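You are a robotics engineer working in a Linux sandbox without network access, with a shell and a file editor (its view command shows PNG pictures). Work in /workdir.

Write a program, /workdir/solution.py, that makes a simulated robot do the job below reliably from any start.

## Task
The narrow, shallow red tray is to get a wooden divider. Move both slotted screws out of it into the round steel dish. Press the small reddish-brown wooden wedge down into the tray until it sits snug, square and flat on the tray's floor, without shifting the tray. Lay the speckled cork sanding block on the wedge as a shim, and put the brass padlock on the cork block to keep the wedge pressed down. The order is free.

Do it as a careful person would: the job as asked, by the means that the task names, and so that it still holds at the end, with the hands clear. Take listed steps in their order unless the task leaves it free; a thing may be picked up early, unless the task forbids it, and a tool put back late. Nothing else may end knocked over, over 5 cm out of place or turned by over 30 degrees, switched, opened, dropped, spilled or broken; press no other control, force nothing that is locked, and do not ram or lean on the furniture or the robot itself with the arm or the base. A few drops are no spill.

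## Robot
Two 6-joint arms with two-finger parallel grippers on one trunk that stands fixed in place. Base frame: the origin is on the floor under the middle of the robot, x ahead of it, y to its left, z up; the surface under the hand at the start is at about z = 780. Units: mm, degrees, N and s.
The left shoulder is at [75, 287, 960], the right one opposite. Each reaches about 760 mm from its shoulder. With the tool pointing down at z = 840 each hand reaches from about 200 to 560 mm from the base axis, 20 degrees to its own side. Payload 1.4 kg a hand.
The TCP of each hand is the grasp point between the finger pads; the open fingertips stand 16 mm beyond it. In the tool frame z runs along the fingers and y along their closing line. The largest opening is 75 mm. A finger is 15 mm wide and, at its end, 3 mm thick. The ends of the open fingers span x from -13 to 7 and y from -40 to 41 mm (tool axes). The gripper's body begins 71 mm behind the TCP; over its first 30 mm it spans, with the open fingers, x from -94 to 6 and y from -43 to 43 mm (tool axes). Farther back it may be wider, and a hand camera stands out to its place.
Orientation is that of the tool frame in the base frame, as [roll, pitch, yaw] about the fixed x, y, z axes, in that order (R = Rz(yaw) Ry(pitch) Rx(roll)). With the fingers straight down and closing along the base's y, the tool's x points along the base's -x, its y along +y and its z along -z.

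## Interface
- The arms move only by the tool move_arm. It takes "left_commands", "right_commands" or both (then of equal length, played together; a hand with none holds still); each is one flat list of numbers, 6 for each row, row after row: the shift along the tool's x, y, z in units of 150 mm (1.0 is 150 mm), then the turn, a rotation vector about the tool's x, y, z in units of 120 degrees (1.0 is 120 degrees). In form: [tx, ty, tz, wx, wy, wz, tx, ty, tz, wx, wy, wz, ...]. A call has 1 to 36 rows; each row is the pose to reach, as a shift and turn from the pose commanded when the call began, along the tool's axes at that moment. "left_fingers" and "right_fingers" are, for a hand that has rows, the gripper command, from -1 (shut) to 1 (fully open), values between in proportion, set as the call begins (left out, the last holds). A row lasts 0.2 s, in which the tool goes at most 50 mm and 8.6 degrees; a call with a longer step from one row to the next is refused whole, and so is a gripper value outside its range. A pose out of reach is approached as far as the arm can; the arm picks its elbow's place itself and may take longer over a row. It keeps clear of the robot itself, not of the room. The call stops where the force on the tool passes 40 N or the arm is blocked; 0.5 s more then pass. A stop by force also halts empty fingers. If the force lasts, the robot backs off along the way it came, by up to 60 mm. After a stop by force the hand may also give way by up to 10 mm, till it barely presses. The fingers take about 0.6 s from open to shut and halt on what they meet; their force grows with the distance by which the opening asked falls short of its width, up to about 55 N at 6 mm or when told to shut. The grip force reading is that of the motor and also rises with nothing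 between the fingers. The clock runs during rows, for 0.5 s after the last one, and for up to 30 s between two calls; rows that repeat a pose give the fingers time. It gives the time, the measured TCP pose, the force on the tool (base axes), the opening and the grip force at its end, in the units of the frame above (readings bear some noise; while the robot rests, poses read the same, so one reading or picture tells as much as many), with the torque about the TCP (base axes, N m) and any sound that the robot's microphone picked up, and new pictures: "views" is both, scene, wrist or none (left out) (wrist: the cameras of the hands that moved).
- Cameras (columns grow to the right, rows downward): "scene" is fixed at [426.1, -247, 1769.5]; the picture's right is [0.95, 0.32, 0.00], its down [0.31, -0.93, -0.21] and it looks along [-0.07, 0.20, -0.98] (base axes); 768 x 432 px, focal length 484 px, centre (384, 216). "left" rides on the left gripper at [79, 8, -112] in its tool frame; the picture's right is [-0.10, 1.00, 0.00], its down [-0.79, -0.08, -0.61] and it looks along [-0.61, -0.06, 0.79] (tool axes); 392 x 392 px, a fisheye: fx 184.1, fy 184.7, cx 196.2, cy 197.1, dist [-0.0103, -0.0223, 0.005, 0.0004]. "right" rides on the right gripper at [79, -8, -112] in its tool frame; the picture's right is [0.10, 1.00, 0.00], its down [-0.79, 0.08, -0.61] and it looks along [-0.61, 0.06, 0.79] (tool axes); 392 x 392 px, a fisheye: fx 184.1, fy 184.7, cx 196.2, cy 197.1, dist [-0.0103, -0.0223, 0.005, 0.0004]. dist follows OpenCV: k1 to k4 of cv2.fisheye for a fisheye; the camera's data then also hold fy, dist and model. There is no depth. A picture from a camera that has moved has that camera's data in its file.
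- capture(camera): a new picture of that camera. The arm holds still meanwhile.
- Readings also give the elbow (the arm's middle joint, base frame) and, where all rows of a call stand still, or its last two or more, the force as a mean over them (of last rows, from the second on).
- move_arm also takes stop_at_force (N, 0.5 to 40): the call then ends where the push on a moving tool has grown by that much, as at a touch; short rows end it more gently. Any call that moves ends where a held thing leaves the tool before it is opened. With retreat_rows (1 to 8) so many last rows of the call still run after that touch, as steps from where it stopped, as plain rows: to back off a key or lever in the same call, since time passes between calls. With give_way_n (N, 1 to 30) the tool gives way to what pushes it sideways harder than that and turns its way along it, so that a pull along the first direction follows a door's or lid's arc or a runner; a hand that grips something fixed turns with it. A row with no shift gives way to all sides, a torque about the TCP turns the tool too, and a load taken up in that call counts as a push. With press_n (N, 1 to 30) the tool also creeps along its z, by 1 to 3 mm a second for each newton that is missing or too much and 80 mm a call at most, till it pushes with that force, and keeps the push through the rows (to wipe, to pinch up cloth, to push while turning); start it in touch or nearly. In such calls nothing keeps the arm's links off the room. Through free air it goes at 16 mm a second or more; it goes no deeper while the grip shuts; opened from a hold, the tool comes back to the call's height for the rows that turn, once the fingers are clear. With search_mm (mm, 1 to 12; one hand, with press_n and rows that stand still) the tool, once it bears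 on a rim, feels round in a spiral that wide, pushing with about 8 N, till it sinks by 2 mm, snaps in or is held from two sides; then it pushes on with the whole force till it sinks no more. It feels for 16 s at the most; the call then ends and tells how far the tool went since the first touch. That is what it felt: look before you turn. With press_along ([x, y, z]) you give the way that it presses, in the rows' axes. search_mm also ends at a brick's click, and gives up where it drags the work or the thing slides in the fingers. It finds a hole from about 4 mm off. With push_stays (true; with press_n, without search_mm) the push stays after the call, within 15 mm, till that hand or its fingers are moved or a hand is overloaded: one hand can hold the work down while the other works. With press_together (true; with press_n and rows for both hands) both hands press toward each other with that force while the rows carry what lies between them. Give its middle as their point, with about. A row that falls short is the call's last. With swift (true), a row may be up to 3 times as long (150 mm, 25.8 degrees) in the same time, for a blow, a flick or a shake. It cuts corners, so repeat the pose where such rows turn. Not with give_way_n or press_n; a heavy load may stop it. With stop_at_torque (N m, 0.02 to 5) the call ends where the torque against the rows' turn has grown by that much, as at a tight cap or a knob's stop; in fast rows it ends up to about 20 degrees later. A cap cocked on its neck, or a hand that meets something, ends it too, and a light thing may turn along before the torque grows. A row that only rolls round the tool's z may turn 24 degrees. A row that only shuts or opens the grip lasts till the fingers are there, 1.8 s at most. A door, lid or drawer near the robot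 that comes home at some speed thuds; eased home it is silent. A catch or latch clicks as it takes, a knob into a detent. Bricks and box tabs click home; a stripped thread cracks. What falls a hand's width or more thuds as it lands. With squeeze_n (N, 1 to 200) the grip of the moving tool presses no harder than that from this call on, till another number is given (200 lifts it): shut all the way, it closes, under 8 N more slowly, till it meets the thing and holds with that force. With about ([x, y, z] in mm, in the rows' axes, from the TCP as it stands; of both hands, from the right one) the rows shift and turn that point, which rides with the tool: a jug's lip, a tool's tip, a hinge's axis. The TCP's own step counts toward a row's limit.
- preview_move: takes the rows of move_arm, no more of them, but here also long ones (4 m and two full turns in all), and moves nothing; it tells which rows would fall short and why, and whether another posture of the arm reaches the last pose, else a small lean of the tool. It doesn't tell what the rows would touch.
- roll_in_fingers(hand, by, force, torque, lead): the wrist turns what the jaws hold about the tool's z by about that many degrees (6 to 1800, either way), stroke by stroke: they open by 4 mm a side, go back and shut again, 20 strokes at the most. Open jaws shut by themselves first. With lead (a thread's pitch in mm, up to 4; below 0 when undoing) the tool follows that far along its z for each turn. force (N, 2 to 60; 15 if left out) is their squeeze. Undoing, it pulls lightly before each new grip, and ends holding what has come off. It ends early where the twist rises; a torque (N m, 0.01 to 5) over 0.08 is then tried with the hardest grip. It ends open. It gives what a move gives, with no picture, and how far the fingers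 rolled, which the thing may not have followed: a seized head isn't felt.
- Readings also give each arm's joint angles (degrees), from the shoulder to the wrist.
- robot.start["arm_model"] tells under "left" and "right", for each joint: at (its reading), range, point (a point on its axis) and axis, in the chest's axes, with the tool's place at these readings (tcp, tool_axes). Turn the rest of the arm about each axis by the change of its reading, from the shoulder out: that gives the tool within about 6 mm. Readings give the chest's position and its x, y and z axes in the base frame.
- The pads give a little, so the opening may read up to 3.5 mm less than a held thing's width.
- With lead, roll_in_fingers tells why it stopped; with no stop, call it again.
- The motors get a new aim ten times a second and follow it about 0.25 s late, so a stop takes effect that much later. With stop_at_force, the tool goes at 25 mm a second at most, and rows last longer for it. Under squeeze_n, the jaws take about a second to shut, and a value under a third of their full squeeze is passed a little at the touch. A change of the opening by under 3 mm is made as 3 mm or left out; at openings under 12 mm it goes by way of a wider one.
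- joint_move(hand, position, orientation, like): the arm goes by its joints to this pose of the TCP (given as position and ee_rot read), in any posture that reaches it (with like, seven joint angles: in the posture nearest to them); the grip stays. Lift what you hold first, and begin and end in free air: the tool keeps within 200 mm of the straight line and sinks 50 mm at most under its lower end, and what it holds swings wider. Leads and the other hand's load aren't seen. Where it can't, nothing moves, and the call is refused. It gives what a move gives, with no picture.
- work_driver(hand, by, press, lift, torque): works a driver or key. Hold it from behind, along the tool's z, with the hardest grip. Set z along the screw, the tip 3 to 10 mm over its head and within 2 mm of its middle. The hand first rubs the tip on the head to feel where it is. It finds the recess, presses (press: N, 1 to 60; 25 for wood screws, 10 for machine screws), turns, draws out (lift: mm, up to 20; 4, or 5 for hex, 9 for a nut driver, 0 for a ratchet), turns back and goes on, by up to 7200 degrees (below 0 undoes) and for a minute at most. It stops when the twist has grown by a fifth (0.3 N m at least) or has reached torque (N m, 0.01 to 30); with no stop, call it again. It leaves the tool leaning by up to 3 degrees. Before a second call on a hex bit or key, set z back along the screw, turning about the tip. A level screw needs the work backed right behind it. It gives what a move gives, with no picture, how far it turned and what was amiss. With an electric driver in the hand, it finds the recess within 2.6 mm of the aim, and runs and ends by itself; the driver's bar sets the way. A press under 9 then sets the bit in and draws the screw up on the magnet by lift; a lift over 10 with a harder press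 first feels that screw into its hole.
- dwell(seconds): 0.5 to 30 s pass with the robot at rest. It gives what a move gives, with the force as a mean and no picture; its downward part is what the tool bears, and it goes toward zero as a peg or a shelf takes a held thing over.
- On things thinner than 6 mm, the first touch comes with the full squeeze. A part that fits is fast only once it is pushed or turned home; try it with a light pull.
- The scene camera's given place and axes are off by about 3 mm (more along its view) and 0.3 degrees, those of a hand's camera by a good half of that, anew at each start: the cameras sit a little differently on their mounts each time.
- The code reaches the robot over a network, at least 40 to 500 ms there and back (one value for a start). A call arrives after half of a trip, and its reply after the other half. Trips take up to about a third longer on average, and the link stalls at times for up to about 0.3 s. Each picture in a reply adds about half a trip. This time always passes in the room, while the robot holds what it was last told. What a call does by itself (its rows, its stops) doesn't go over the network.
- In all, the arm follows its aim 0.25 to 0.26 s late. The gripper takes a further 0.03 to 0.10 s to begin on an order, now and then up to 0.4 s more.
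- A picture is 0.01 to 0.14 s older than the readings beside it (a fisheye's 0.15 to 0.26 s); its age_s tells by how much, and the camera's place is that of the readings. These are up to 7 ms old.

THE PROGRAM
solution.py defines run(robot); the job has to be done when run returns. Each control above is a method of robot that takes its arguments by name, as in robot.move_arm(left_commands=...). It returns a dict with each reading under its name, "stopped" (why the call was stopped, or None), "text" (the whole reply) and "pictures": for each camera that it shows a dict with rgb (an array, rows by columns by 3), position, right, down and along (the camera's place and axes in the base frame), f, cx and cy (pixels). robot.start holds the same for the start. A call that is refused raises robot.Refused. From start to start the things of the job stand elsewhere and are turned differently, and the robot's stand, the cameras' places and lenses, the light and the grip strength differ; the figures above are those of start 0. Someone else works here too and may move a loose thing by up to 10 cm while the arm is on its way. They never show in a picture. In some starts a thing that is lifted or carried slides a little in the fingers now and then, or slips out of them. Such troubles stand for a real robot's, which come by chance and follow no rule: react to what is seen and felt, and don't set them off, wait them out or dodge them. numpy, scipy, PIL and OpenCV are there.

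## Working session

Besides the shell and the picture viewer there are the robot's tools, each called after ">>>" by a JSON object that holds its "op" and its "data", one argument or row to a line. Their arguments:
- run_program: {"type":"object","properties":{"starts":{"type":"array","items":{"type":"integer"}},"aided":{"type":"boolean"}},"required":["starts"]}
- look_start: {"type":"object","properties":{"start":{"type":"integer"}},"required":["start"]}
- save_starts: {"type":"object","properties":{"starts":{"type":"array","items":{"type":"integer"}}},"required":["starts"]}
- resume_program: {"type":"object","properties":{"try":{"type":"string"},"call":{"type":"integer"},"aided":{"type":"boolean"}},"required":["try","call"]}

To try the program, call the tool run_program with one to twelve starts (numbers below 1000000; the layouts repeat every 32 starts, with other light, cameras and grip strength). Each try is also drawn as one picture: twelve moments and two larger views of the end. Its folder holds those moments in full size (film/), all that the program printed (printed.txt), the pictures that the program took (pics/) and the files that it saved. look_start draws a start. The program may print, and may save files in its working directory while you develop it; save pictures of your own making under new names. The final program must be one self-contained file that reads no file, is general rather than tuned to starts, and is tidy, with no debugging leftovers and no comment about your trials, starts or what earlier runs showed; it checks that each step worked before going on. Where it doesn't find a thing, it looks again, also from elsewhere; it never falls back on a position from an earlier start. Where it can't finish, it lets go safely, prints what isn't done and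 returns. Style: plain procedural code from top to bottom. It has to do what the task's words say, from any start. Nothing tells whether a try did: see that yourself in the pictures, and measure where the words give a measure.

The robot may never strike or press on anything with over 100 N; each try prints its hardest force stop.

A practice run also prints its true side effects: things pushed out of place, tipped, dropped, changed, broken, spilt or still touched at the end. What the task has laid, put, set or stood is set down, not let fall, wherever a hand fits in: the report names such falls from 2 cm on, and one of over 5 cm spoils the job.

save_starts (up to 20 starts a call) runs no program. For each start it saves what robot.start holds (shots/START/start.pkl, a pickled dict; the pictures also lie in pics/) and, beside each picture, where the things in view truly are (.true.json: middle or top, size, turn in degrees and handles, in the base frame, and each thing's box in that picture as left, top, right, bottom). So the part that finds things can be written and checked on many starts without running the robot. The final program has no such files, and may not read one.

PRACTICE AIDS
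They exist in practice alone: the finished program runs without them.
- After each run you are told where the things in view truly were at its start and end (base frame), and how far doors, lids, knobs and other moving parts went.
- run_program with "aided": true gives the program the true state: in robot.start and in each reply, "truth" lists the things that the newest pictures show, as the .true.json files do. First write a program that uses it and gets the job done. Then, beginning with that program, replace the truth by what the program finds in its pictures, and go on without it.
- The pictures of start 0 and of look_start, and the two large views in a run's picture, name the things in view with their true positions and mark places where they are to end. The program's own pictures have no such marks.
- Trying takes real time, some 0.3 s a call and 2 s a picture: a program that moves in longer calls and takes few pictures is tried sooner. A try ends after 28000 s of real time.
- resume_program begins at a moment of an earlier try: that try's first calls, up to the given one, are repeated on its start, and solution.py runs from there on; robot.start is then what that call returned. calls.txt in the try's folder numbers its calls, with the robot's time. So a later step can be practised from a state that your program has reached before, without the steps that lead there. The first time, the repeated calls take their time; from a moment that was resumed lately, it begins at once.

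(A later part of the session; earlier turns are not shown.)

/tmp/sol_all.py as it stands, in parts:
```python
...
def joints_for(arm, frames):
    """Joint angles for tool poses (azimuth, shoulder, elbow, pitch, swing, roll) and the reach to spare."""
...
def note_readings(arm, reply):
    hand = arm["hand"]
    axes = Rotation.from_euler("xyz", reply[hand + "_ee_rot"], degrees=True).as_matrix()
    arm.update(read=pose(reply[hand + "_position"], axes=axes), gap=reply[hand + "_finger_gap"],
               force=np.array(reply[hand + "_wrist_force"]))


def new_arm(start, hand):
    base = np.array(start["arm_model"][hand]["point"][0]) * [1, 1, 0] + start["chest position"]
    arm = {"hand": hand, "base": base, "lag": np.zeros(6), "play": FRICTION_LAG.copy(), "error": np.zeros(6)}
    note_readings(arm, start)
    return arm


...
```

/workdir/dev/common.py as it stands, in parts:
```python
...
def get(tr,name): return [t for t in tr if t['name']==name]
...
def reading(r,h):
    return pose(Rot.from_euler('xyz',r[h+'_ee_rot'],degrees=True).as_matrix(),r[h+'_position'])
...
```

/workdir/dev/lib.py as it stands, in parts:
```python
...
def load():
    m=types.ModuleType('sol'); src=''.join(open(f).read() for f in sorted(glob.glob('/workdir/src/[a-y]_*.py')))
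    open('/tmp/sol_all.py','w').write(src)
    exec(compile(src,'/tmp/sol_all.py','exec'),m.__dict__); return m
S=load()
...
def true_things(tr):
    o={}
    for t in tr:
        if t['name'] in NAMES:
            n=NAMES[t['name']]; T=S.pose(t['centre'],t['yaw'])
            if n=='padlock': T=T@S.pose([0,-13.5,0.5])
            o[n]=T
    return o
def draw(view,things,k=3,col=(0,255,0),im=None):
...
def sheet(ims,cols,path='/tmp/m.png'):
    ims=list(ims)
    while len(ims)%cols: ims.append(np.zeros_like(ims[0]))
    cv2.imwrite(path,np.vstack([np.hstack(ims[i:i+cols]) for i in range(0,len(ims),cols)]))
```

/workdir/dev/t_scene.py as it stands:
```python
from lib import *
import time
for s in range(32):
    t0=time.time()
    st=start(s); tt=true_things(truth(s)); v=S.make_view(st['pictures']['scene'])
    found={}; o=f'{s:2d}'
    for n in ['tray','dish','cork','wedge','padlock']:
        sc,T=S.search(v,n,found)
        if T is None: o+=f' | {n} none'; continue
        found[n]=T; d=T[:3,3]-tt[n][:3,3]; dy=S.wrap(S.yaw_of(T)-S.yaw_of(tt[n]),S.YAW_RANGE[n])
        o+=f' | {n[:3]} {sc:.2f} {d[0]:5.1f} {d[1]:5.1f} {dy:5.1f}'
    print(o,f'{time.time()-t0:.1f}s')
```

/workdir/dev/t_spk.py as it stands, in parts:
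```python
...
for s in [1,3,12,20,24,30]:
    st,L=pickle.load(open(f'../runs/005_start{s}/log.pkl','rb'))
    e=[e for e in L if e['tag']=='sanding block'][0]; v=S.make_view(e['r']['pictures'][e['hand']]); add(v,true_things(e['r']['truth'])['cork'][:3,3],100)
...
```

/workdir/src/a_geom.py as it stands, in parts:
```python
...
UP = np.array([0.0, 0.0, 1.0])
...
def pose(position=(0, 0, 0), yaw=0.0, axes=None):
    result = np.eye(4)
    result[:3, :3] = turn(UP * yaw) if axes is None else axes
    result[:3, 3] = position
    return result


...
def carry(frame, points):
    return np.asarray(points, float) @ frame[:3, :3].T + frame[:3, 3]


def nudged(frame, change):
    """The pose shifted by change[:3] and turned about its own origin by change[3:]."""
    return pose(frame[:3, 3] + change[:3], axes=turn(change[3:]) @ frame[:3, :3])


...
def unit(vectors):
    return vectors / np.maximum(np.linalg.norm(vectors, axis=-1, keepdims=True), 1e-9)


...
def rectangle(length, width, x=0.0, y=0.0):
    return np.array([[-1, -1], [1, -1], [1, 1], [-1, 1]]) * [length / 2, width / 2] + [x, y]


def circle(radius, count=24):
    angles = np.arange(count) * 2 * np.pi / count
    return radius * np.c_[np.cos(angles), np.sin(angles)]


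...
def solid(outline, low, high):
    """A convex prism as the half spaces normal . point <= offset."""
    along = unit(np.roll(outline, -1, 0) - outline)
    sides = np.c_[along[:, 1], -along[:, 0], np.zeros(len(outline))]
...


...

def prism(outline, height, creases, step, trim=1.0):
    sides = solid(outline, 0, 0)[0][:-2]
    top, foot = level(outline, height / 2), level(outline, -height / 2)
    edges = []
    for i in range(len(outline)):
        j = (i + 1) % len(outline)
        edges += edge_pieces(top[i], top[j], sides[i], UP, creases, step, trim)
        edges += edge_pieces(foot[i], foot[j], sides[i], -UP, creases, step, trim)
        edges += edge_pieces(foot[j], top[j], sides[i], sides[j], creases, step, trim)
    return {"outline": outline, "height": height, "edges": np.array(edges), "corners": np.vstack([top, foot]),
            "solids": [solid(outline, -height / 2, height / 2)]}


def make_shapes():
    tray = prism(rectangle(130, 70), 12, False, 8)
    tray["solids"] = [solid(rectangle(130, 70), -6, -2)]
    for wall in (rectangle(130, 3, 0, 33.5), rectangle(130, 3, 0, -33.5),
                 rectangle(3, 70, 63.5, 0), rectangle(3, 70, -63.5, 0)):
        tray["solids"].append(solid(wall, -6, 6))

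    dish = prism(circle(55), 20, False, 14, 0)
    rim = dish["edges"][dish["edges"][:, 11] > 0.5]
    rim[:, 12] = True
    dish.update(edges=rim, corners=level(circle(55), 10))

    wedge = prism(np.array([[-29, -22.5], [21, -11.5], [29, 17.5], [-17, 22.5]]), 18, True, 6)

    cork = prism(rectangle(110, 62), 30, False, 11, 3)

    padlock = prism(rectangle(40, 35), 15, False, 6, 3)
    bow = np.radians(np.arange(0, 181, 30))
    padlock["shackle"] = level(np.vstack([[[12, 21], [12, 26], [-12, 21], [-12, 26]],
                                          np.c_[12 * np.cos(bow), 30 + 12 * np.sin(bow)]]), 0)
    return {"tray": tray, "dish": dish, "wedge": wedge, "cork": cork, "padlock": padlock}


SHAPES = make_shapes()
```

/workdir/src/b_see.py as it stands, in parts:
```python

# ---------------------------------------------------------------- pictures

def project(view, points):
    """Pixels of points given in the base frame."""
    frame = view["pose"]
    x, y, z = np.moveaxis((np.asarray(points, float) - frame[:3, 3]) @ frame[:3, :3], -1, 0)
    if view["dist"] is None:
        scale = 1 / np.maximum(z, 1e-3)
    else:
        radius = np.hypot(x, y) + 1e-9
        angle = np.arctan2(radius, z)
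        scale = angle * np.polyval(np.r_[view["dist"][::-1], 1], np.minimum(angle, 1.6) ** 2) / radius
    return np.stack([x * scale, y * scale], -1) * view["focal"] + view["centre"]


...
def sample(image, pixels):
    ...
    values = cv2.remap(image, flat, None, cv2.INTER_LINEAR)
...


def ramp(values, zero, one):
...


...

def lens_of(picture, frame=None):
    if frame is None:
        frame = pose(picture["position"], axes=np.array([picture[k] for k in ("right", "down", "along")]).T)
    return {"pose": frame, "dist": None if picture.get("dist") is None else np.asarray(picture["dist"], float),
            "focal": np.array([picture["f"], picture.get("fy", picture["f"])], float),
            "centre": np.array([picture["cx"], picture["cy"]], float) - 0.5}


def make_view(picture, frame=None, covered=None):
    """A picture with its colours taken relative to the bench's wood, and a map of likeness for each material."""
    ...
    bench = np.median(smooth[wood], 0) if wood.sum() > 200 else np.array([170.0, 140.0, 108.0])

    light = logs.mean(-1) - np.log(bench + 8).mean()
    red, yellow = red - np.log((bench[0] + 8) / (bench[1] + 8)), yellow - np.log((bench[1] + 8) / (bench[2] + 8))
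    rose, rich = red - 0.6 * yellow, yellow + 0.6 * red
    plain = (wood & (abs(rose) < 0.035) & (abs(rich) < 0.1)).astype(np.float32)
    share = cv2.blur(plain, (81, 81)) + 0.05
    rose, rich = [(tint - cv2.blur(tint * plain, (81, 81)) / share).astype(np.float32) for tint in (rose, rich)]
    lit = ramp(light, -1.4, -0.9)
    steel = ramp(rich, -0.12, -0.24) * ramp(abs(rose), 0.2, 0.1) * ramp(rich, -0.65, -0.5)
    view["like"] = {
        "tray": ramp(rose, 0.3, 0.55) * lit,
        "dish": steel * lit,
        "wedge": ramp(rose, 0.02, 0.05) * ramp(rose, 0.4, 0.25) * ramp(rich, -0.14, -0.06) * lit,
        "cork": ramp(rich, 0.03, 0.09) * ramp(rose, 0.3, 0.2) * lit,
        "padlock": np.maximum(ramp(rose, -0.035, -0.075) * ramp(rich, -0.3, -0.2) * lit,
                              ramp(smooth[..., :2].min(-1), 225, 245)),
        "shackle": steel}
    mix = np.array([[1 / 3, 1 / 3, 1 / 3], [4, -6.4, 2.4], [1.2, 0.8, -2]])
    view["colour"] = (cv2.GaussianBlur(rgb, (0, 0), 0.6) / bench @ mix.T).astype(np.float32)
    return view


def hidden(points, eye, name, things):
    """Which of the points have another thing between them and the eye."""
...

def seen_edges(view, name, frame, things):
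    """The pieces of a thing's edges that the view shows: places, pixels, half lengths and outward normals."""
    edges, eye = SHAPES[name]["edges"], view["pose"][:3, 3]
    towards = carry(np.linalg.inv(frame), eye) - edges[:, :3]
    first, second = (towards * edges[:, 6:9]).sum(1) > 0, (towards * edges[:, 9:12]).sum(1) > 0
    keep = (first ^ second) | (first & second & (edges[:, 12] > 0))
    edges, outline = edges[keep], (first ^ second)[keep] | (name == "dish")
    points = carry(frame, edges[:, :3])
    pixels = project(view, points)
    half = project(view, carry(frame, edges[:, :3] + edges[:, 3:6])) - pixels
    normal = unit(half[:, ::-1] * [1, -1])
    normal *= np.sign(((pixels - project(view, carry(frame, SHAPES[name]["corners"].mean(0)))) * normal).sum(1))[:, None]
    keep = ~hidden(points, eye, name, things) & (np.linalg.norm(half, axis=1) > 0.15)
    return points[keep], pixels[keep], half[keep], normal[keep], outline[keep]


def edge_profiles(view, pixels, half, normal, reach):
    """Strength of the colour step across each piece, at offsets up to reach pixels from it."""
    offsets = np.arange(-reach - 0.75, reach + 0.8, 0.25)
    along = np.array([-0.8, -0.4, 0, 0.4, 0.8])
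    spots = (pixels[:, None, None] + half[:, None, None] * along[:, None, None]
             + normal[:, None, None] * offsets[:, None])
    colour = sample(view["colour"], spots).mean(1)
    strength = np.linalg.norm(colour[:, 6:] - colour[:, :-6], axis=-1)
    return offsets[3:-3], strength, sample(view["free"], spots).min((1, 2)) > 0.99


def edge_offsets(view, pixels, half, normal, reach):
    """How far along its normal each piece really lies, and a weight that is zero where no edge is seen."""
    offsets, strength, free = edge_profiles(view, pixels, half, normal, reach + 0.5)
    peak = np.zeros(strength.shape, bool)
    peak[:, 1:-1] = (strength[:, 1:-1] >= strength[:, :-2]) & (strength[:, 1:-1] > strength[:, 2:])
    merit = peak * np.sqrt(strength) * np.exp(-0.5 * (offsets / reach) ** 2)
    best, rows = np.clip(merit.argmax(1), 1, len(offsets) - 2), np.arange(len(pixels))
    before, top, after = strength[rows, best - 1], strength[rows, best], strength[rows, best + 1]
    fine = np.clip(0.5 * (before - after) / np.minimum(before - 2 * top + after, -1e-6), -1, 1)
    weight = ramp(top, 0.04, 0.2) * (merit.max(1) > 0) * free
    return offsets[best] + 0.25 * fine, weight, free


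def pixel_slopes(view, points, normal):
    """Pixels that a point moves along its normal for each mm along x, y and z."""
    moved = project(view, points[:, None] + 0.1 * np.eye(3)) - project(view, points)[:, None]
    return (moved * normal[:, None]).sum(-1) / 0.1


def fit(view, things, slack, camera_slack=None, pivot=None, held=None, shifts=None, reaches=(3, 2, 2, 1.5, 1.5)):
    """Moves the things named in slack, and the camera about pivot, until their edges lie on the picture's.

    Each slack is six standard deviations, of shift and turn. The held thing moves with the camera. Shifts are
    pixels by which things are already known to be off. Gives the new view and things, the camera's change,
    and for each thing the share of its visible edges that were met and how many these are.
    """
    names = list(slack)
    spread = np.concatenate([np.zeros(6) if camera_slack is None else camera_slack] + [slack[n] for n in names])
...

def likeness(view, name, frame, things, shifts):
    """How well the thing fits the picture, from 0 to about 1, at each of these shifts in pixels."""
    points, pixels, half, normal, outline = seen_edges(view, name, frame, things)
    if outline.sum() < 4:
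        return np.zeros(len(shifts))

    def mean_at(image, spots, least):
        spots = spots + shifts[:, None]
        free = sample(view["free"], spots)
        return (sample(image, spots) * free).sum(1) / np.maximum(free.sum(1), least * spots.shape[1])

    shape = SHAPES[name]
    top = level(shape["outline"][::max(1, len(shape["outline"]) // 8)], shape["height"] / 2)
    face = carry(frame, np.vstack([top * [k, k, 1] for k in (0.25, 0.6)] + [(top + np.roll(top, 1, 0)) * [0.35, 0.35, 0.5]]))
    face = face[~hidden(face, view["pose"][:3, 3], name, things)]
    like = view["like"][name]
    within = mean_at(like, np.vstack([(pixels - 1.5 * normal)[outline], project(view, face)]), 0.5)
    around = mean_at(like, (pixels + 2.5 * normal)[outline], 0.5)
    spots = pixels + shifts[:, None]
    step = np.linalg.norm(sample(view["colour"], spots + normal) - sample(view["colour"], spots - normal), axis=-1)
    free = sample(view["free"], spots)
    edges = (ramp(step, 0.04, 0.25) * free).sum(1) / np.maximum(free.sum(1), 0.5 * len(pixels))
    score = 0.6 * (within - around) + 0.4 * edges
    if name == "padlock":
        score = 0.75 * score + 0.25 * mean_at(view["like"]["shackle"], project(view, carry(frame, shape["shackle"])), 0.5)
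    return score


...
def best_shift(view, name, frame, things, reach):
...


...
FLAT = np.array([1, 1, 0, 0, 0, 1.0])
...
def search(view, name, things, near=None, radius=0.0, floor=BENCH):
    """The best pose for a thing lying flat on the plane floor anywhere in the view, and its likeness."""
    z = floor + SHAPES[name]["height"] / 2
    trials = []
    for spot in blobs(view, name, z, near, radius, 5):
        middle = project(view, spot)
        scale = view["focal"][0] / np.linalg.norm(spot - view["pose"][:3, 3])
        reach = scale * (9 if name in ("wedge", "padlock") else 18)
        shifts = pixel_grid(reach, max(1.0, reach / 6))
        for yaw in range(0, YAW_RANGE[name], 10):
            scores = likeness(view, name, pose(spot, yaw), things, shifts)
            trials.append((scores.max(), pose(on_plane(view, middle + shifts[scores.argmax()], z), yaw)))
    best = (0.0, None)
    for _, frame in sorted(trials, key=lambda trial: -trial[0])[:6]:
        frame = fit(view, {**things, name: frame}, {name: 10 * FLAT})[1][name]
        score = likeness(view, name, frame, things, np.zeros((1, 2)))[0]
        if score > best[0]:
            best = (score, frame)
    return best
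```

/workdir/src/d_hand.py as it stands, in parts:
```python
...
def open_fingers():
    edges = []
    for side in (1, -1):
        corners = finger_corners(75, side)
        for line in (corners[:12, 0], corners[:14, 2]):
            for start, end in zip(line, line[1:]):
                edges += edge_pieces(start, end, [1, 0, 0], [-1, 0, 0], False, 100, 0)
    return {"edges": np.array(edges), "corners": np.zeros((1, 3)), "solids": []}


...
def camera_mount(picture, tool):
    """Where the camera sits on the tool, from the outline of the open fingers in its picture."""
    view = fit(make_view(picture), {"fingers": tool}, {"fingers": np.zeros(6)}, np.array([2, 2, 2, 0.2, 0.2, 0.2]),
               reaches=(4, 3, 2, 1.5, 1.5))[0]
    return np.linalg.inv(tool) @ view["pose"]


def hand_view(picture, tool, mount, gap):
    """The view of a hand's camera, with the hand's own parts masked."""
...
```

View /tmp/m.png

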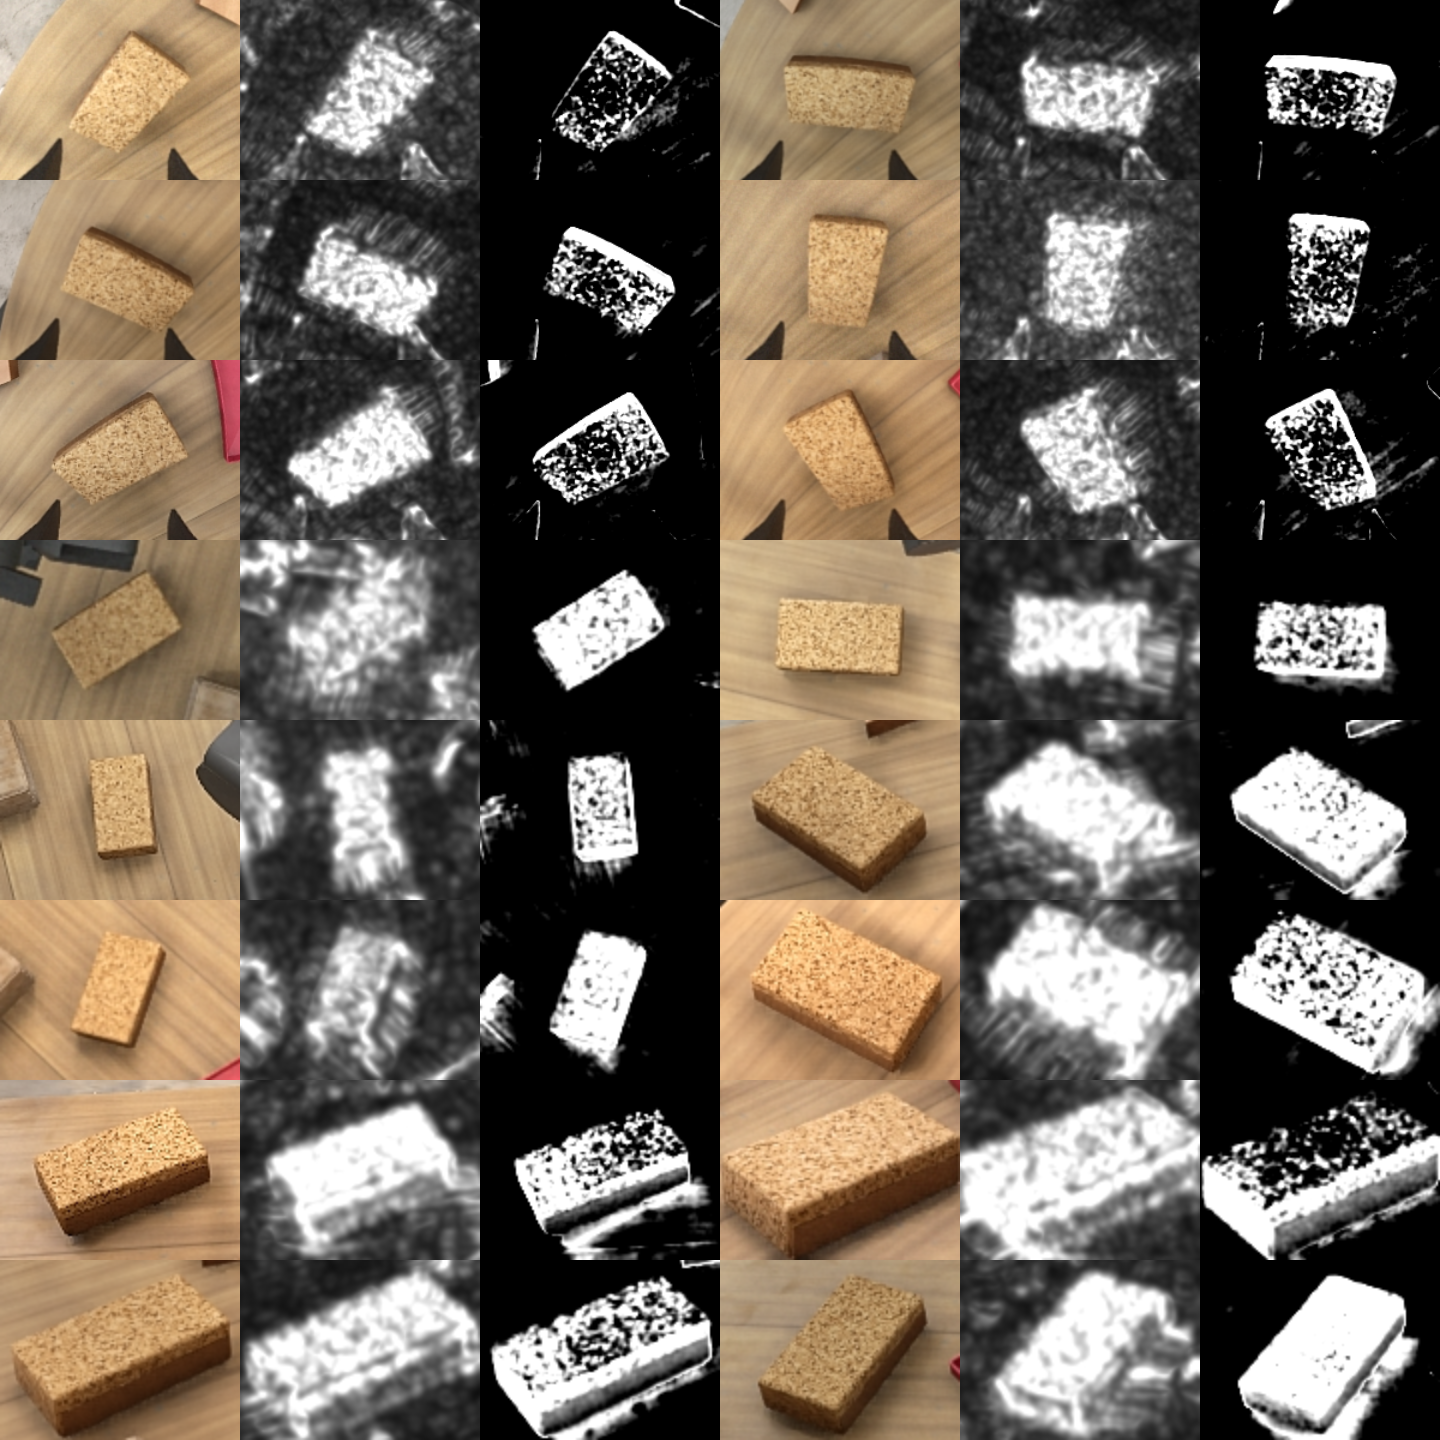

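```bash
cd /workdir; python - <<'E'
p='/workdir/src/b_see.py'; s=open(p).read()
s=s.replace('''    lit = ramp(light, -1.4, -0.9)
''','''    speckle = speckle_of(rgb)
    speckle = ramp(speckle - 1.3 * np.median(speckle[plain > 0] if plain.any() else 0.006), 0.005, 0.012)
    lit = ramp(light, -1.4, -0.9)
''')
s=s.replace('''        "cork": ramp(rich, 0.03, 0.09) * ramp(rose, 0.3, 0.2) * lit,
''','''        "cork": np.maximum(ramp(rich, 0.04, 0.12), speckle * ramp(rich, -0.1, -0.03)) * ramp(rose, 0.3, 0.2) * lit,
''')
s=s.replace('''def lens_of(''','''def speckle_of(rgb):
    """How much the brightness varies in all directions at once. Wood grain and edges vary in one only."""
    down, right = np.gradient(cv2.GaussianBlur(np.log(rgb.mean(-1) + 20), (0, 0), 0.7))
    limit = np.minimum(1, 0.05 / (np.hypot(down, right) + 1e-6)) ** 2
    a, b, c = [cv2.GaussianBlur(part * limit, (0, 0), 1.6) for part in (right * right, right * down, down * down)]
    return np.sqrt(np.maximum((a + c) / 2 - np.hypot((a - c) / 2, b), 0))


def lens_of(''')
old=s[s.index('def seen_edges'):s.index('def pixel_slopes')]
new='''def seen_edges(view, name, frame, things):
    """The pieces of a thing's edges that the view shows: places, pixels, half lengths, outward normals,
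    and which of them are on its outline."""
    shape, eye = SHAPES[name], view["pose"][:3, 3]
    edges = shape["edges"]
    towards = carry(np.linalg.inv(frame), eye) - edges[:, :3]
    faces = edges[:, 6:9] + edges[:, 9:12]
    first, second = (towards * edges[:, 6:9]).sum(1) > 0, (towards * edges[:, 9:12]).sum(1) > 0
    outward = unit(np.cross(edges[:, 3:6], towards))
    outward *= np.where((outward * faces).sum(1) < 0, -1, 1)[:, None]
    middles = edges[:, :3] + shape["rounding"] * (outward - faces)
    points = carry(frame, middles)
    pixels = project(view, points)
    half = project(view, carry(frame, middles + edges[:, 3:6])) - pixels
    normal = unit(half[:, ::-1] * [1, -1])
    normal *= np.where(((project(view, carry(frame, middles + outward)) - pixels) * normal).sum(1) < 0, -1, 1)[:, None]
    keep = ((first ^ second) | (first & second & (edges[:, 12] > 0))) & (np.linalg.norm(half, axis=1) > 0.15)
    keep[keep] = ~hidden(points[keep], eye, name, things)
    return points[keep], pixels[keep], half[keep], normal[keep], (first ^ second)[keep]


def profiles(view, image, pixels, half, normal, offsets):
    """The image's values across each piece of edge, and where the view is free there."""
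    along = np.array([-0.8, -0.4, 0, 0.4, 0.8])
    spots = (pixels[:, None, None] + half[:, None, None] * along[:, None, None]
             + normal[:, None, None] * offsets[:, None])
    return sample(image, spots).mean(1), sample(view["free"], spots).min(1) > 0.99


def region_offsets(view, name, pixels, half, normal, reach):
    """How far along its normal the thing's material ends at each piece, with a weight."""
    offsets = np.arange(-reach - 4, reach + 4.1)
    like, free = profiles(view, view["like"][name], pixels, half, normal, offsets)
    sums, seen = np.cumsum(like, 1), np.cumsum(free, 1)
    step = (2 * sums[:, 4:-4] - sums[:, :-8] - sums[:, 8:]) / 4 * (seen[:, 8:] - seen[:, :-8] == 8)
    best = (step * np.exp(-0.5 * (offsets[4:-4] / reach) ** 2)).argmax(1)
    return offsets[4:-4][best] + 0.5, ramp(step[np.arange(len(best)), best], 0.15, 0.6), free.mean(1) > 0.5


def edge_offsets(view, pixels, half, normal, reach):
    """How far along its normal the colour steps at each piece, with a weight that is zero where no edge is seen."""
    offsets = np.arange(-reach - 1.25, reach + 1.3, 0.25)
    colour, free = profiles(view, view["colour"], pixels, half, normal, offsets)
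    offsets, strength, free = offsets[3:-3], np.linalg.norm(colour[:, 6:] - colour[:, :-6], axis=-1), free.all(1)
    peak = np.zeros(strength.shape, bool)
    peak[:, 1:-1] = (strength[:, 1:-1] >= strength[:, :-2]) & (strength[:, 1:-1] > strength[:, 2:])
    merit = peak * np.sqrt(strength) * np.exp(-0.5 * (offsets / reach) ** 2)
    best, rows = np.clip(merit.argmax(1), 1, len(offsets) - 2), np.arange(len(pixels))
    before, top, after = strength[rows, best - 1], strength[rows, best], strength[rows, best + 1]
    fine = np.clip(0.5 * (before - after) / np.minimum(before - 2 * top + after, -1e-6), -1, 1)
    return offsets[best] + 0.25 * fine, ramp(top, 0.04, 0.2) * (merit.max(1) > 0) * free, free


'''
s=s.replace(old,new)
old=s[s.index('def fit('):s.index('def likeness')]
new='''def fit(view, things, names, doubt, pivot=None, held=None, shifts=None, reaches=FINE):
    """Moves the camera about pivot, and the named things, until their edges lie on the picture's.

    Doubt is the covariance of these changes, six for the camera and six for each thing. The held thing moves with
    the camera. Shifts are pixels by which things are already known to be off. Gives the new view and things, the
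    changes with the doubt that remains, and for each thing the share of its visible edges that were met and how
    many these are.
    """
    firmness = np.linalg.inv(doubt + 1e-6 * np.eye(len(doubt)))
    anchor = pose(view["pose"][:3, 3] if pivot is None else pivot)
    change = np.zeros(len(doubt))
    now, placed, met = dict(view), dict(things), {name: (0.0, 0) for name in names}
    targets = {n: project(view, carry(things[n], SHAPES[n]["corners"].mean(0))) + s for n, s in (shifts or {}).items()}
    for reach in [None] * 2 * bool(targets) + list(reaches):
        known, pull = firmness.copy(), -firmness @ change
        for index, name in enumerate(names):
            if reach is None:
                if name not in targets:
                    continue
                points, normal = carry(placed[name], [SHAPES[name]["corners"].mean(0)] * 2), np.eye(2)
                miss, weight = targets[name] - project(now, points[0]), np.full(2, 0.3)
            else:
                points, pixels, half, normal, outline = seen_edges(now, name, placed[name], placed)
                if not len(points):
                    continue
                if reach > 4:
                    miss, weight, free = region_offsets(now, name, pixels, half, normal, reach)
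                    weight = weight * outline / 2 ** 2
                else:
                    miss, weight, free = edge_offsets(now, pixels, half, normal, reach)
                    met[name] = (float(((abs(miss) < 1) * np.sqrt(weight)).sum() / max(free.sum(), 1)), int(free.sum()))
                    weight = weight / SHAPES[name]["blur"] ** 2
                weight = weight * np.minimum(np.linalg.norm(half, axis=1) / 2, 1) / (1 + (miss / (0.5 * reach)) ** 2) ** 2
            slope = pixel_slopes(now, points, normal)
            rows = np.zeros((len(points), len(change)))
            rows[:, 6 * index + 6:6 * index + 12] = np.c_[slope, np.radians(np.cross(points - placed[name][:3, 3], slope))]
            if name != held:
                rows[:, :6] = -np.c_[slope, np.radians(np.cross(points - anchor[:3, 3] - change[:3], slope))]
            known += (rows.T * weight) @ rows
            pull += (rows.T * weight) @ miss
        change += np.linalg.solve(known, pull)
        motion = nudged(anchor, change[:6]) @ np.linalg.inv(anchor)
        now["pose"] = motion @ view["pose"]
        for index, name in enumerate(names):
            placed[name] = nudged(things[name], change[6 * index + 6:6 * index + 12])
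            if name == held:
                placed[name] = motion @ placed[name]
    return {"view": now, "things": placed, "change": change, "doubt": np.linalg.inv(known), "met": met}


def spread(*deviations):
    return np.diag(np.concatenate(deviations) ** 2.0)


'''
s=s.replace(old,new)
s=s.replace('''def project(view''','''FINE = (3, 2, 2, 1.5, 1.5)
COARSE = (12, 9, 7, 5, 5, 4) + FINE


def project(view''',1)
s=s.replace('''frame = fit(view, {**things, name: frame}, {name: 10 * FLAT})[1][name]''','''frame = fit(view, {**things, name: frame}, [name], spread(np.zeros(6), 10 * FLAT), reaches=(5, 5) + FINE)["things"][name]''')
open(p,'w').write(s)

p='/workdir/src/a_geom.py'; s=open(p).read()
s=s.replace('''def prism(outline, height, creases, step, trim=1.0):
    sides = solid(outline, 0, 0)[0][:-2]
''','''def prism(outline, height, step, rounding=0.0, creases=False, blur=0.7):
    """A shape with upright sides. Blur is by how many pixels a piece of its edges may be misjudged."""
    sides, trim = solid(outline, 0, 0)[0][:-2], 1 + rounding
''')
s=s.replace('''            "solids": [solid(outline, -height / 2, height / 2)]}''','''            "solids": [solid(outline, -height / 2, height / 2)], "rounding": rounding, "blur": blur}''')
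s=s.replace('prism(rectangle(130, 70), 12, False, 8)','prism(rectangle(130, 70), 12, 8, rounding=1.0)')
s=s.replace('''prism(circle(55), 20, False, 14, 0)''','prism(circle(55), 20, 14)')
s=s.replace('''    rim[:, 12] = True
''','''    rim[:, 6:9], rim[:, 9:12] = UP + 0.01 * rim[:, 6:9], 0.01 * rim[:, 6:9] - UP
''')
s=s.replace('''[-17, 22.5]]), 18, True, 6)''','''[-17, 22.5]]), 18, 6, creases=True)''')
s=s.replace('prism(rectangle(110, 62), 30, False, 11, 3)','prism(rectangle(110, 62), 30, 11, rounding=4.0, blur=1.3)')
s=s.replace('prism(rectangle(40, 35), 15, False, 6, 3)','prism(rectangle(40, 35), 15, 6, rounding=2.5, blur=0.9)')
open(p,'w').write(s)
p='/workdir/src/d_hand.py'; s=open(p).read()
s=s.replace('"solids": []}','"solids": [], "rounding": 0.0, "blur": 0.5}')
s=s.replace('''    view = fit(make_view(picture), {"fingers": tool}, {"fingers": np.zeros(6)}, np.array([2, 2, 2, 0.2, 0.2, 0.2]),
               reaches=(4, 3, 2, 1.5, 1.5))[0]
''','''    view = fit(make_view(picture), {"fingers": tool}, ["fingers"], spread([2, 2, 2, 0.2, 0.2, 0.2], np.zeros(6)),
               reaches=(4,) + FINE)["view"]
''')
open(p,'w').write(s)
E
cd dev; cat > t_err.py <<'E'
from lib import *
OUT=[];RES=[]
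for s in [1,3,12,20,24,30]:
    st,L=pickle.load(open(f'../runs/005_start{s}/log.pkl','rb')); ims=[]
    for h in ('right','left'):
        a=S.new_arm(st,h); M=None; last=None
        for e in L:
            if e.get('hand')!=h: continue
            r=e['r']; T=reading(r,h); q=S.joints_for(a,T)[0][0]
            if h not in r.get('pictures',{}): OUT.append((s,h,e['tag'],q,T,None,None,e['lag'])); continue
            p=r['pictures'][h]; tt=true_things(r['truth'])
            if M is None: M=S.camera_mount(p,T)
            v=S.hand_view(p,T,M,r[h+'_finger_gap'])
            sh={}
            for n in tt:
                sc,d=S.best_shift(v,n,tt[n],tt,20)
                if sc>.5: sh[n]=d
            F=S.fit(v,tt,list(tt),S.spread([8,8,8,3,3,3.],*[.3*S.FLAT for n in tt]),pivot=T[:3,3],shifts=sh,reaches=S.COARSE)
            ch=F['change'][:6]; met=F['met']; v2=F['view']; pl=F['things']
            print(s,h[0],f"{e['tag'][:5]:5s}",'err',np.round(ch,1),'sd',np.round(np.sqrt(np.diag(F['doubt'])[:6]),1),' '.join(f'{n[:3]}{m[0]:.2f}/{m[1]}' for n,m in met.items() if m[1]))
            OUT.append((s,h,e['tag'],q,T,ch,F['doubt'][:6,:6],e['lag']))
            for n in pl:
                P,px,half,nr,ol=S.seen_edges(v2,n,pl[n],pl)
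                if len(P)==0: continue
                miss,w,fr=S.edge_offsets(v2,px,half,nr,2.5); sl=np.linalg.norm(S.pixel_slopes(v2,P,nr),axis=1)
                loc=S.carry(np.linalg.inv(pl[n]),P)
                for i in np.flatnonzero((w>.5)&(sl>.7)): RES.append((n,*loc[i],miss[i]/sl[i],ol[i]))
            ims.append(draw(v2,pl,2)[:520])
    sheet(ims[1:3]+ims[4:26:2][:10],3,f'/tmp/e{s}.png')
pickle.dump(OUT,open('err.pkl','wb'))
for n in ['tray','dish','wedge','cork','padlock']:
    R=np.array([r[1:] for r in RES if r[0]==n],float); H=S.SHAPES[n]['height']/2; W=abs(S.SHAPES[n]['outline']).max(0)
    for nm,m in (('top',R[:,2]>H*.55),('foot',R[:,2]<-H*.55),('upright',abs(R[:,2])<H*.55)):
        for sd,k in (('end',abs(R[:,0])/W[0]>abs(R[:,1])/W[1]),('long',abs(R[:,0])/W[0]<=abs(R[:,1])/W[1])):
            x=R[m&k&(R[:,4]>0),3]
            if len(x): print('RES',n,nm,sd,len(x),np.percentile(x,[25,50,75]))
E
python t_err.py > /tmp/err.txt; grep RES /tmp/err.txt; grep "^12" /tmp/err.txt;python t_scene.py
```

```text
RES tray top end 623 [-0.09  0.04  0.21]
RES tray top long 1253 [-0.15 -0.02  0.1 ]
RES tray foot end 498 [-0.25 -0.11  0.01]
RES tray foot long 1076 [-0.25 -0.09  0.01]
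RES tray upright end 77 [-0.68 -0.26  0.03]
RES tray upright long 68 [-0.6  -0.24  0.08]
RES dish top end 375 [-0.26 -0.02  0.29]
RES dish top long 367 [-0.12  0.06  0.25]
RES wedge top end 307 [-0.43 -0.18  0.01]
RES wedge top long 403 [-0.62 -0.27 -0.04]
RES wedge foot end 363 [-0.5  -0.22 -0.07]
RES wedge foot long 428 [-0.84 -0.48 -0.17]
RES wedge upright end 38 [-0.56 -0.2   0.17]
RES wedge upright long 57 [-0.96 -0.32  0.05]
RES cork top end 71 [-0.85 -0.05  0.35]
RES cork top long 193 [-0.55 -0.06  0.25]
RES cork foot end 227 [-0.65 -0.23  0.13]
RES cork foot long 398 [-0.2   0.12  0.64]
RES cork upright end 87 [-0.36  0.17  0.69]
RES cork upright long 43 [0.22 0.69 0.89]
RES padlock top end 205 [-0.22  0.12  0.54]
RES padlock top long 170 [-0.08  0.26  0.74]
RES padlock foot end 156 [-0.14  0.01  0.16]
RES padlock foot long 257 [-1.37 -0.16  0.56]
RES padlock upright end 23 [-1.19 -0.75 -0.56]
RES padlock upright long 45 [-1.25 -0.56  0.06]
12 r park  err [-0.7 14.7 -5.   2.8  3.4  0.8] sd [4.3 1.9 3.7 0.3 0.7 0.4] dis1.00/24 wed0.92/48 cor0.90/17 pad0.96/24
12 r wood  err [  0.7 -12.9  -3.4  -3.4   4.8   0.9] sd [0.5 0.5 0.6 0.2 0.2 0.2] dis0.80/8 wed0.86/48 cor0.91/13 pad1.00/24 tra1.00/37
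12 r wood  err [  0.8 -12.7  -3.1  -3.6   4.8   0.7] sd [0.3 0.4 0.4 0.2 0.2 0.1] dis0.50/5 wed0.85/49 cor0.92/10 pad1.00/24 tra1.00/36
12 r wood  err [  0.6 -13.2  -2.8  -3.8   5.    0.8] sd [0.3 0.4 0.4 0.2 0.2 0.1] wed0.83/49 cor0.91/8 pad1.00/24 tra1.00/28
12 r sandi err [-5.5  0.6 -1.6  1.6  3.4  1.3] sd [1.8 1.6 1.2 0.9 1.2 0.4] wed0.72/31 cor0.75/31
12 r sandi err [-4.5 -0.1 -0.4  1.5  3.1  1.1] sd [1.5 1.2 1.  1.  1.5 0.4] wed0.65/24 cor0.77/29
12 r sandi err [-3.7  1.5 -0.2  1.2  3.8  1.1] sd [1.  0.8 1.  0.8 1.5 0.3] wed0.92/23 cor0.76/26
12 r red s err [ -4.1 -16.  -10.2  -2.8   3.9   0.4] sd [0.7 0.4 0.5 0.2 0.3 0.2] dis0.87/24 pad0.73/11 tra1.00/48
12 r red s err [ -3.8 -12.3 -11.2  -2.7   4.    1. ] sd [0.5 0.4 0.5 0.2 0.3 0.2] dis0.83/23 pad0.50/8 tra0.98/42
12 r red s err [ -1.9 -14.7 -10.8  -2.8   4.    0.9] sd [0.5 0.4 0.4 0.2 0.3 0.2] dis0.80/20 tra0.97/40
12 r fine  err [ -2.4 -12.8 -10.9  -2.8   3.9   1. ] sd [0.5 0.4 0.4 0.2 0.4 0.2] dis0.83/24 tra0.98/42
12 r fine  err [ -2.4 -12.4 -11.   -2.7   3.9   1.1] sd [0.5 0.4 0.4 0.2 0.3 0.2] dis0.84/19 pad0.50/2 tra0.97/40
12 r fine  err [ -1.1 -15.  -10.7  -2.6   4.    0.8] sd [0.5 0.4 0.5 0.2 0.3 0.2] dis0.75/20 pad0.50/6 tra0.97/39
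12 l park  err [ 1.1  9.6  3.2  2.8 -2.8 -1.9] sd [4.7 3.4 5.  0.3 0.5 0.4] dis1.00/14 wed0.85/49 cor0.63/20 pad0.83/24 tra0.78/50
12 l padlo err [-3.8 -6.5  4.9 -0.8 -3.4 -1.6] sd [0.6 0.6 0.9 0.2 0.3 0.2] dis1.00/16 wed0.78/24 pad0.86/24 tra0.77/22
12 l padlo err [-5.  -8.   6.6 -0.2 -3.2 -1.5] sd [0.6 0.6 0.9 0.2 0.3 0.2] dis1.00/14 wed0.73/16 pad0.78/24 tra0.71/14
12 l padlo err [-3.5 -8.2  4.9 -0.2 -3.3 -1.5] sd [0.5 0.5 0.7 0.2 0.3 0.2] dis1.00/12 wed1.00/6 pad0.89/24 tra0.67/6
12 l steel err [ 0.1 -7.9  6.5  1.3 -3.3 -2.1] sd [2.  0.7 0.8 0.4 1.2 0.2] dis1.00/24 pad0.00/1 tra0.89/19
12 l steel err [-0.  -5.3  6.8  1.3 -3.4 -1.6] sd [1.3 0.5 0.7 0.4 1.1 0.3] dis1.00/20 pad0.00/1 tra0.89/9
12 l steel err [-0.6 -6.7  7.2  1.2 -3.6 -1.2] sd [0.8 0.5 0.6 0.5 0.9 2.5] dis1.00/20 tra1.00/4
12 l red s err [-10.   -3.8   9.4  -0.4  -4.1   0.2] sd [0.6 0.5 0.4 0.2 0.2 0.2] wed0.88/39 cor0.72/32 tra1.00/50
12 l red s err [-8.8 -4.4  9.1 -0.4 -4.   0.1] sd [0.4 0.4 0.3 0.2 0.2 0.2] wed0.82/41 cor0.71/32 tra1.00/50
12 l red s err [-8.1 -4.1  9.3 -0.3 -3.8  0. ] sd [0.4 0.4 0.3 0.2 0.2 0.2] wed0.87/41 cor0.76/32 tra1.00/48
12 l fine  err [-10.1  -6.8   8.5  -0.2  -3.9  -0. ] sd [0.4 0.4 0.2 0.2 0.2 0.2] wed0.92/41 cor0.65/32 tra1.00/48
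12 l fine  err [-10.   -6.5   9.4  -0.3  -4.    0.1] sd [0.4 0.4 0.2 0.2 0.2 0.2] wed0.79/39 cor0.64/32 tra0.98/50
12 l fine  err [-8.2 -3.9  8.6 -0.2 -3.8  0.2] sd [0.4 0.4 0.2 0.2 0.2 0.2] wed0.85/41 cor0.71/32 tra1.00/48
 0 | tra 1.00  -4.0   0.9  -0.1 | dis 1.00  -3.3   0.1   0.0 | cor 0.67  -6.2   1.3  -1.6 | wed 0.94  -2.9   1.3  -0.3 | pad 0.49 -45.2  -5.2 -113.7 0.7s
 1 | tra 1.00   4.1   0.8  -0.2 | dis 1.00   3.6   0.2  -0.0 | cor 0.66   4.3   1.4  -0.2 | wed 0.84   3.3   0.5  -0.4 | pad 0.83 217.1 -15.9 118.4 0.8s
 2 | tra 1.00  -0.2  -5.8  -0.9 | dis 1.00   0.8  -4.3  -0.0 | cor 0.71  -4.0  -5.7  -0.3 | wed 0.83  -2.0  -5.7  -0.2 | pad 0.91  -0.7  -4.9   3.8 0.8s
 3 | tra 0.94   1.2  -0.9  -0.3 | dis 1.00   3.1  -1.3   0.0 | cor 0.52   2.8  -2.6   0.7 | wed 0.87   1.7  -2.4  -0.0 | pad 0.88  -0.1  -0.5  -0.7 0.6s
 4 | tra 1.00   0.5  -2.9  -0.1 | dis 1.00   0.7  -1.6  -0.0 | cor 0.72   0.2  -2.0   0.3 | wed 0.91  -0.1  -2.5   0.5 | pad 0.91  -1.2  -1.5   1.2 0.8s
 5 | tra 0.91  -0.4   5.0   0.0 | dis 1.00   2.0   2.4   0.0 | cor 0.64   0.6   4.5  -0.1 | wed 0.88   0.6   5.0  -0.1 | pad 0.93   0.4   5.3   0.1 0.8s
 6 | tra 0.90  -2.2  -1.3   0.5 | dis 0.99  -0.8  -0.9   0.0 | cor 0.51   0.6  -2.4   1.2 | wed 0.79  -3.1  -1.0   1.6 | pad 0.81  -5.8  -0.2   0.4 0.8s
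 7 | tra 0.80   1.4  -1.5  -0.3 | dis 1.00   6.1  -0.8  -0.0 | cor 0.66   0.7  -1.7   0.3 | wed 0.87   0.9  -1.2   0.4 | pad 0.92   2.5   0.4   0.8 0.8s
 8 | tra 0.90  -2.2   1.9  -0.1 | dis 1.00   0.6   1.3   0.0 | cor 0.54  -1.2   2.6  -0.3 | wed 0.88  -0.9   2.2   1.0 | pad 0.92  -1.7   1.7  -0.8 0.8s
 9 | tra 1.00 -10.5   3.5  -0.1 | dis 1.00  -9.4   2.8   0.0 | cor 0.71 -11.5   4.8   1.3 | wed 0.88 -11.3   3.8   0.7 | pad 0.65 -11.4   5.1   2.2 0.8s
10 | tra 0.83  -9.6   2.3  -0.4 | dis 1.00  -0.3   0.8   0.0 | cor 0.52  -1.3   0.8  -0.4 | wed 0.71  -1.6   0.6   0.0 | pad 0.88  -4.4   1.7   0.0 0.8s
11 | tra 0.99   1.1   3.2  -0.0 | dis 1.00   0.4   3.2  -0.0 | cor 0.66   0.8   5.4   0.4 | wed 0.97   1.7   4.7   0.9 | pad 0.90   0.3   3.0  -1.6 0.8s
12 | tra 0.80  -3.5   4.3   0.0 | dis 1.00  -1.0   2.3   0.0 | cor 0.58  -8.5   1.3  -1.0 | wed 0.83  -4.3   3.5  -0.7 | pad 0.82  -5.0   5.5   1.8 0.7s
13 | tra 1.00  -3.1  -0.7   0.2 | dis 1.00  -3.6  -1.1   0.0 | cor 0.72  -3.7   0.2  -0.1 | wed 0.88  -3.3  -0.0  -0.6 | pad 0.81  -3.5   0.2  -1.2 0.8s
14 | tra 0.86  -1.9  -4.0  -0.3 | dis 1.00   0.9  -5.9   0.0 | cor 0.60  -0.9  -3.7  -0.5 | wed 0.92  -1.5  -3.4  -0.6 | pad 0.76 191.8  17.8 107.1 0.7s
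15 | tra 1.00   1.0   5.8  -0.5 | dis 1.00   1.6   5.2   0.0 | cor 0.63   0.8   5.0   1.7 | wed 0.90   0.3   6.1  -1.4 | pad 0.89   0.1   6.8  -4.9 0.7s
16 | tra 1.00   2.5  -5.3   0.3 | dis 1.00   2.6  -4.2   0.0 | cor 0.76   2.5  -4.7   0.2 | wed 0.87   1.7  -4.7  -0.9 | pad 0.95   1.5  -3.6   1.3 0.8s
17 | tra 1.00 -14.7  -0.0   0.1 | dis 1.00 -14.2   1.8  -0.0 | cor 0.51 -10.4 -11.6  -1.3 | wed 0.79 -14.5   0.4   0.1 | pad 0.98 -16.6  -0.4   3.9 0.8s
18 | tra 0.90   1.9   1.3  -0.1 | dis 1.00   4.2  -1.6   0.0 | cor 0.54   3.9   1.0   0.4 | wed 0.93   4.2   0.2   0.4 | pad 0.97   2.9  -0.5  -1.5 0.7s
19 | tra 1.00   1.9   0.3  -0.3 | dis 1.00   2.5   1.1  -0.0 | cor 0.59  -0.9  -0.2   0.2 | wed 0.93   2.2   1.1   0.7 | pad 0.73 147.6 -57.9  34.9 0.8s
20 | tra 0.99  -2.3  -0.7   0.3 | dis 1.00  -1.1  -1.0  -0.0 | cor 0.62  -2.7  -0.6   0.3 | wed 0.85  -2.3  -0.8  -0.6 | pad 0.98  -2.6  -0.5   3.5 0.8s
21 | tra 0.90  -0.3  -5.2   0.4 | dis 1.00   3.0  -8.6   0.0 | cor 0.66   2.9  -5.8   0.4 | wed 0.77   2.1  -5.6  -0.4 | pad 0.87   2.0  -5.8   3.1 0.7s
22 | tra 0.79   5.7   6.8   0.0 | dis 0.99   9.9   4.9   0.0 | cor 0.50   5.5   6.4   2.7 | wed 0.87   8.3   7.8  -1.6 | pad 0.84   8.7   7.4   1.1 0.8s
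23 | tra 0.82  -0.6   8.3   0.3 | dis 1.00  -0.5   8.7  -0.0 | cor 0.61  -1.6   4.1   0.0 | wed 0.92  -2.5   7.7  -0.1 | pad 0.97  -1.2  10.5  -2.1 0.8s
24 | tra 0.89  -3.2   4.9   0.4 | dis 1.00  -2.8   2.8   0.0 | cor 0.52  -0.3   1.5   0.4 | wed 0.80  -3.3   2.6   0.8 | pad 0.71  -4.5   3.4   2.3 0.8s
25 | tra 1.00   0.2   1.7  -0.6 | dis 1.00   0.6   1.2  -0.0 | cor 0.83  -2.1   3.1  -0.7 | wed 0.74  -0.1   1.8  -1.0 | pad 0.88  46.9 254.7 -138.2 0.8s
26 | tra 1.00  -0.7   2.5   0.3 | dis 1.00  -0.5   3.7   0.0 | cor 0.63  -1.5   2.3   1.4 | wed 0.90  -1.9   3.8  -0.6 | pad 0.89  -0.5   5.2  -1.4 0.9s
27 | tra 0.89  -0.9  -0.4  -1.2 | dis 1.00   3.4  -4.9   0.0 | cor 0.54   0.8   1.1  -0.5 | wed 0.67   1.5  -0.7   1.4 | pad 0.85   2.6  -3.2  -0.2 0.8s
28 | tra 1.00  -1.5   2.3  -0.1 | dis 1.00  -0.4   4.6  -0.0 | cor 0.58  -3.1   3.0  -0.6 | wed 0.88  -4.7   2.3  -0.5 | pad 0.93  -1.3   3.0  -3.7 0.8s
29 | tra 0.94   7.0  -4.0   0.2 | dis 1.00   6.7  -5.7  -0.0 | cor 0.67   7.5  -4.1   0.1 | wed 0.85   7.6  -3.9   1.7 | pad 0.97   6.9  -5.5   0.1 0.8s
30 | tra 0.99   0.5   7.1   0.6 | dis 1.00  -0.6   7.8   0.0 | cor 0.59   0.7   8.3   0.9 | wed 0.86  -0.0   6.0   0.8 | pad 0.96  -1.3   4.8  -1.1 0.8s
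31 | tra 0.93  -3.0  -0.4   0.3 | dis 1.00  -0.7  -8.3   0.0 | cor 0.75  -2.2  -0.9   0.5 | wed 0.90  -1.0  -1.8  -0.3 | pad 0.86  -1.7  -3.3  10.0 0.8s
```

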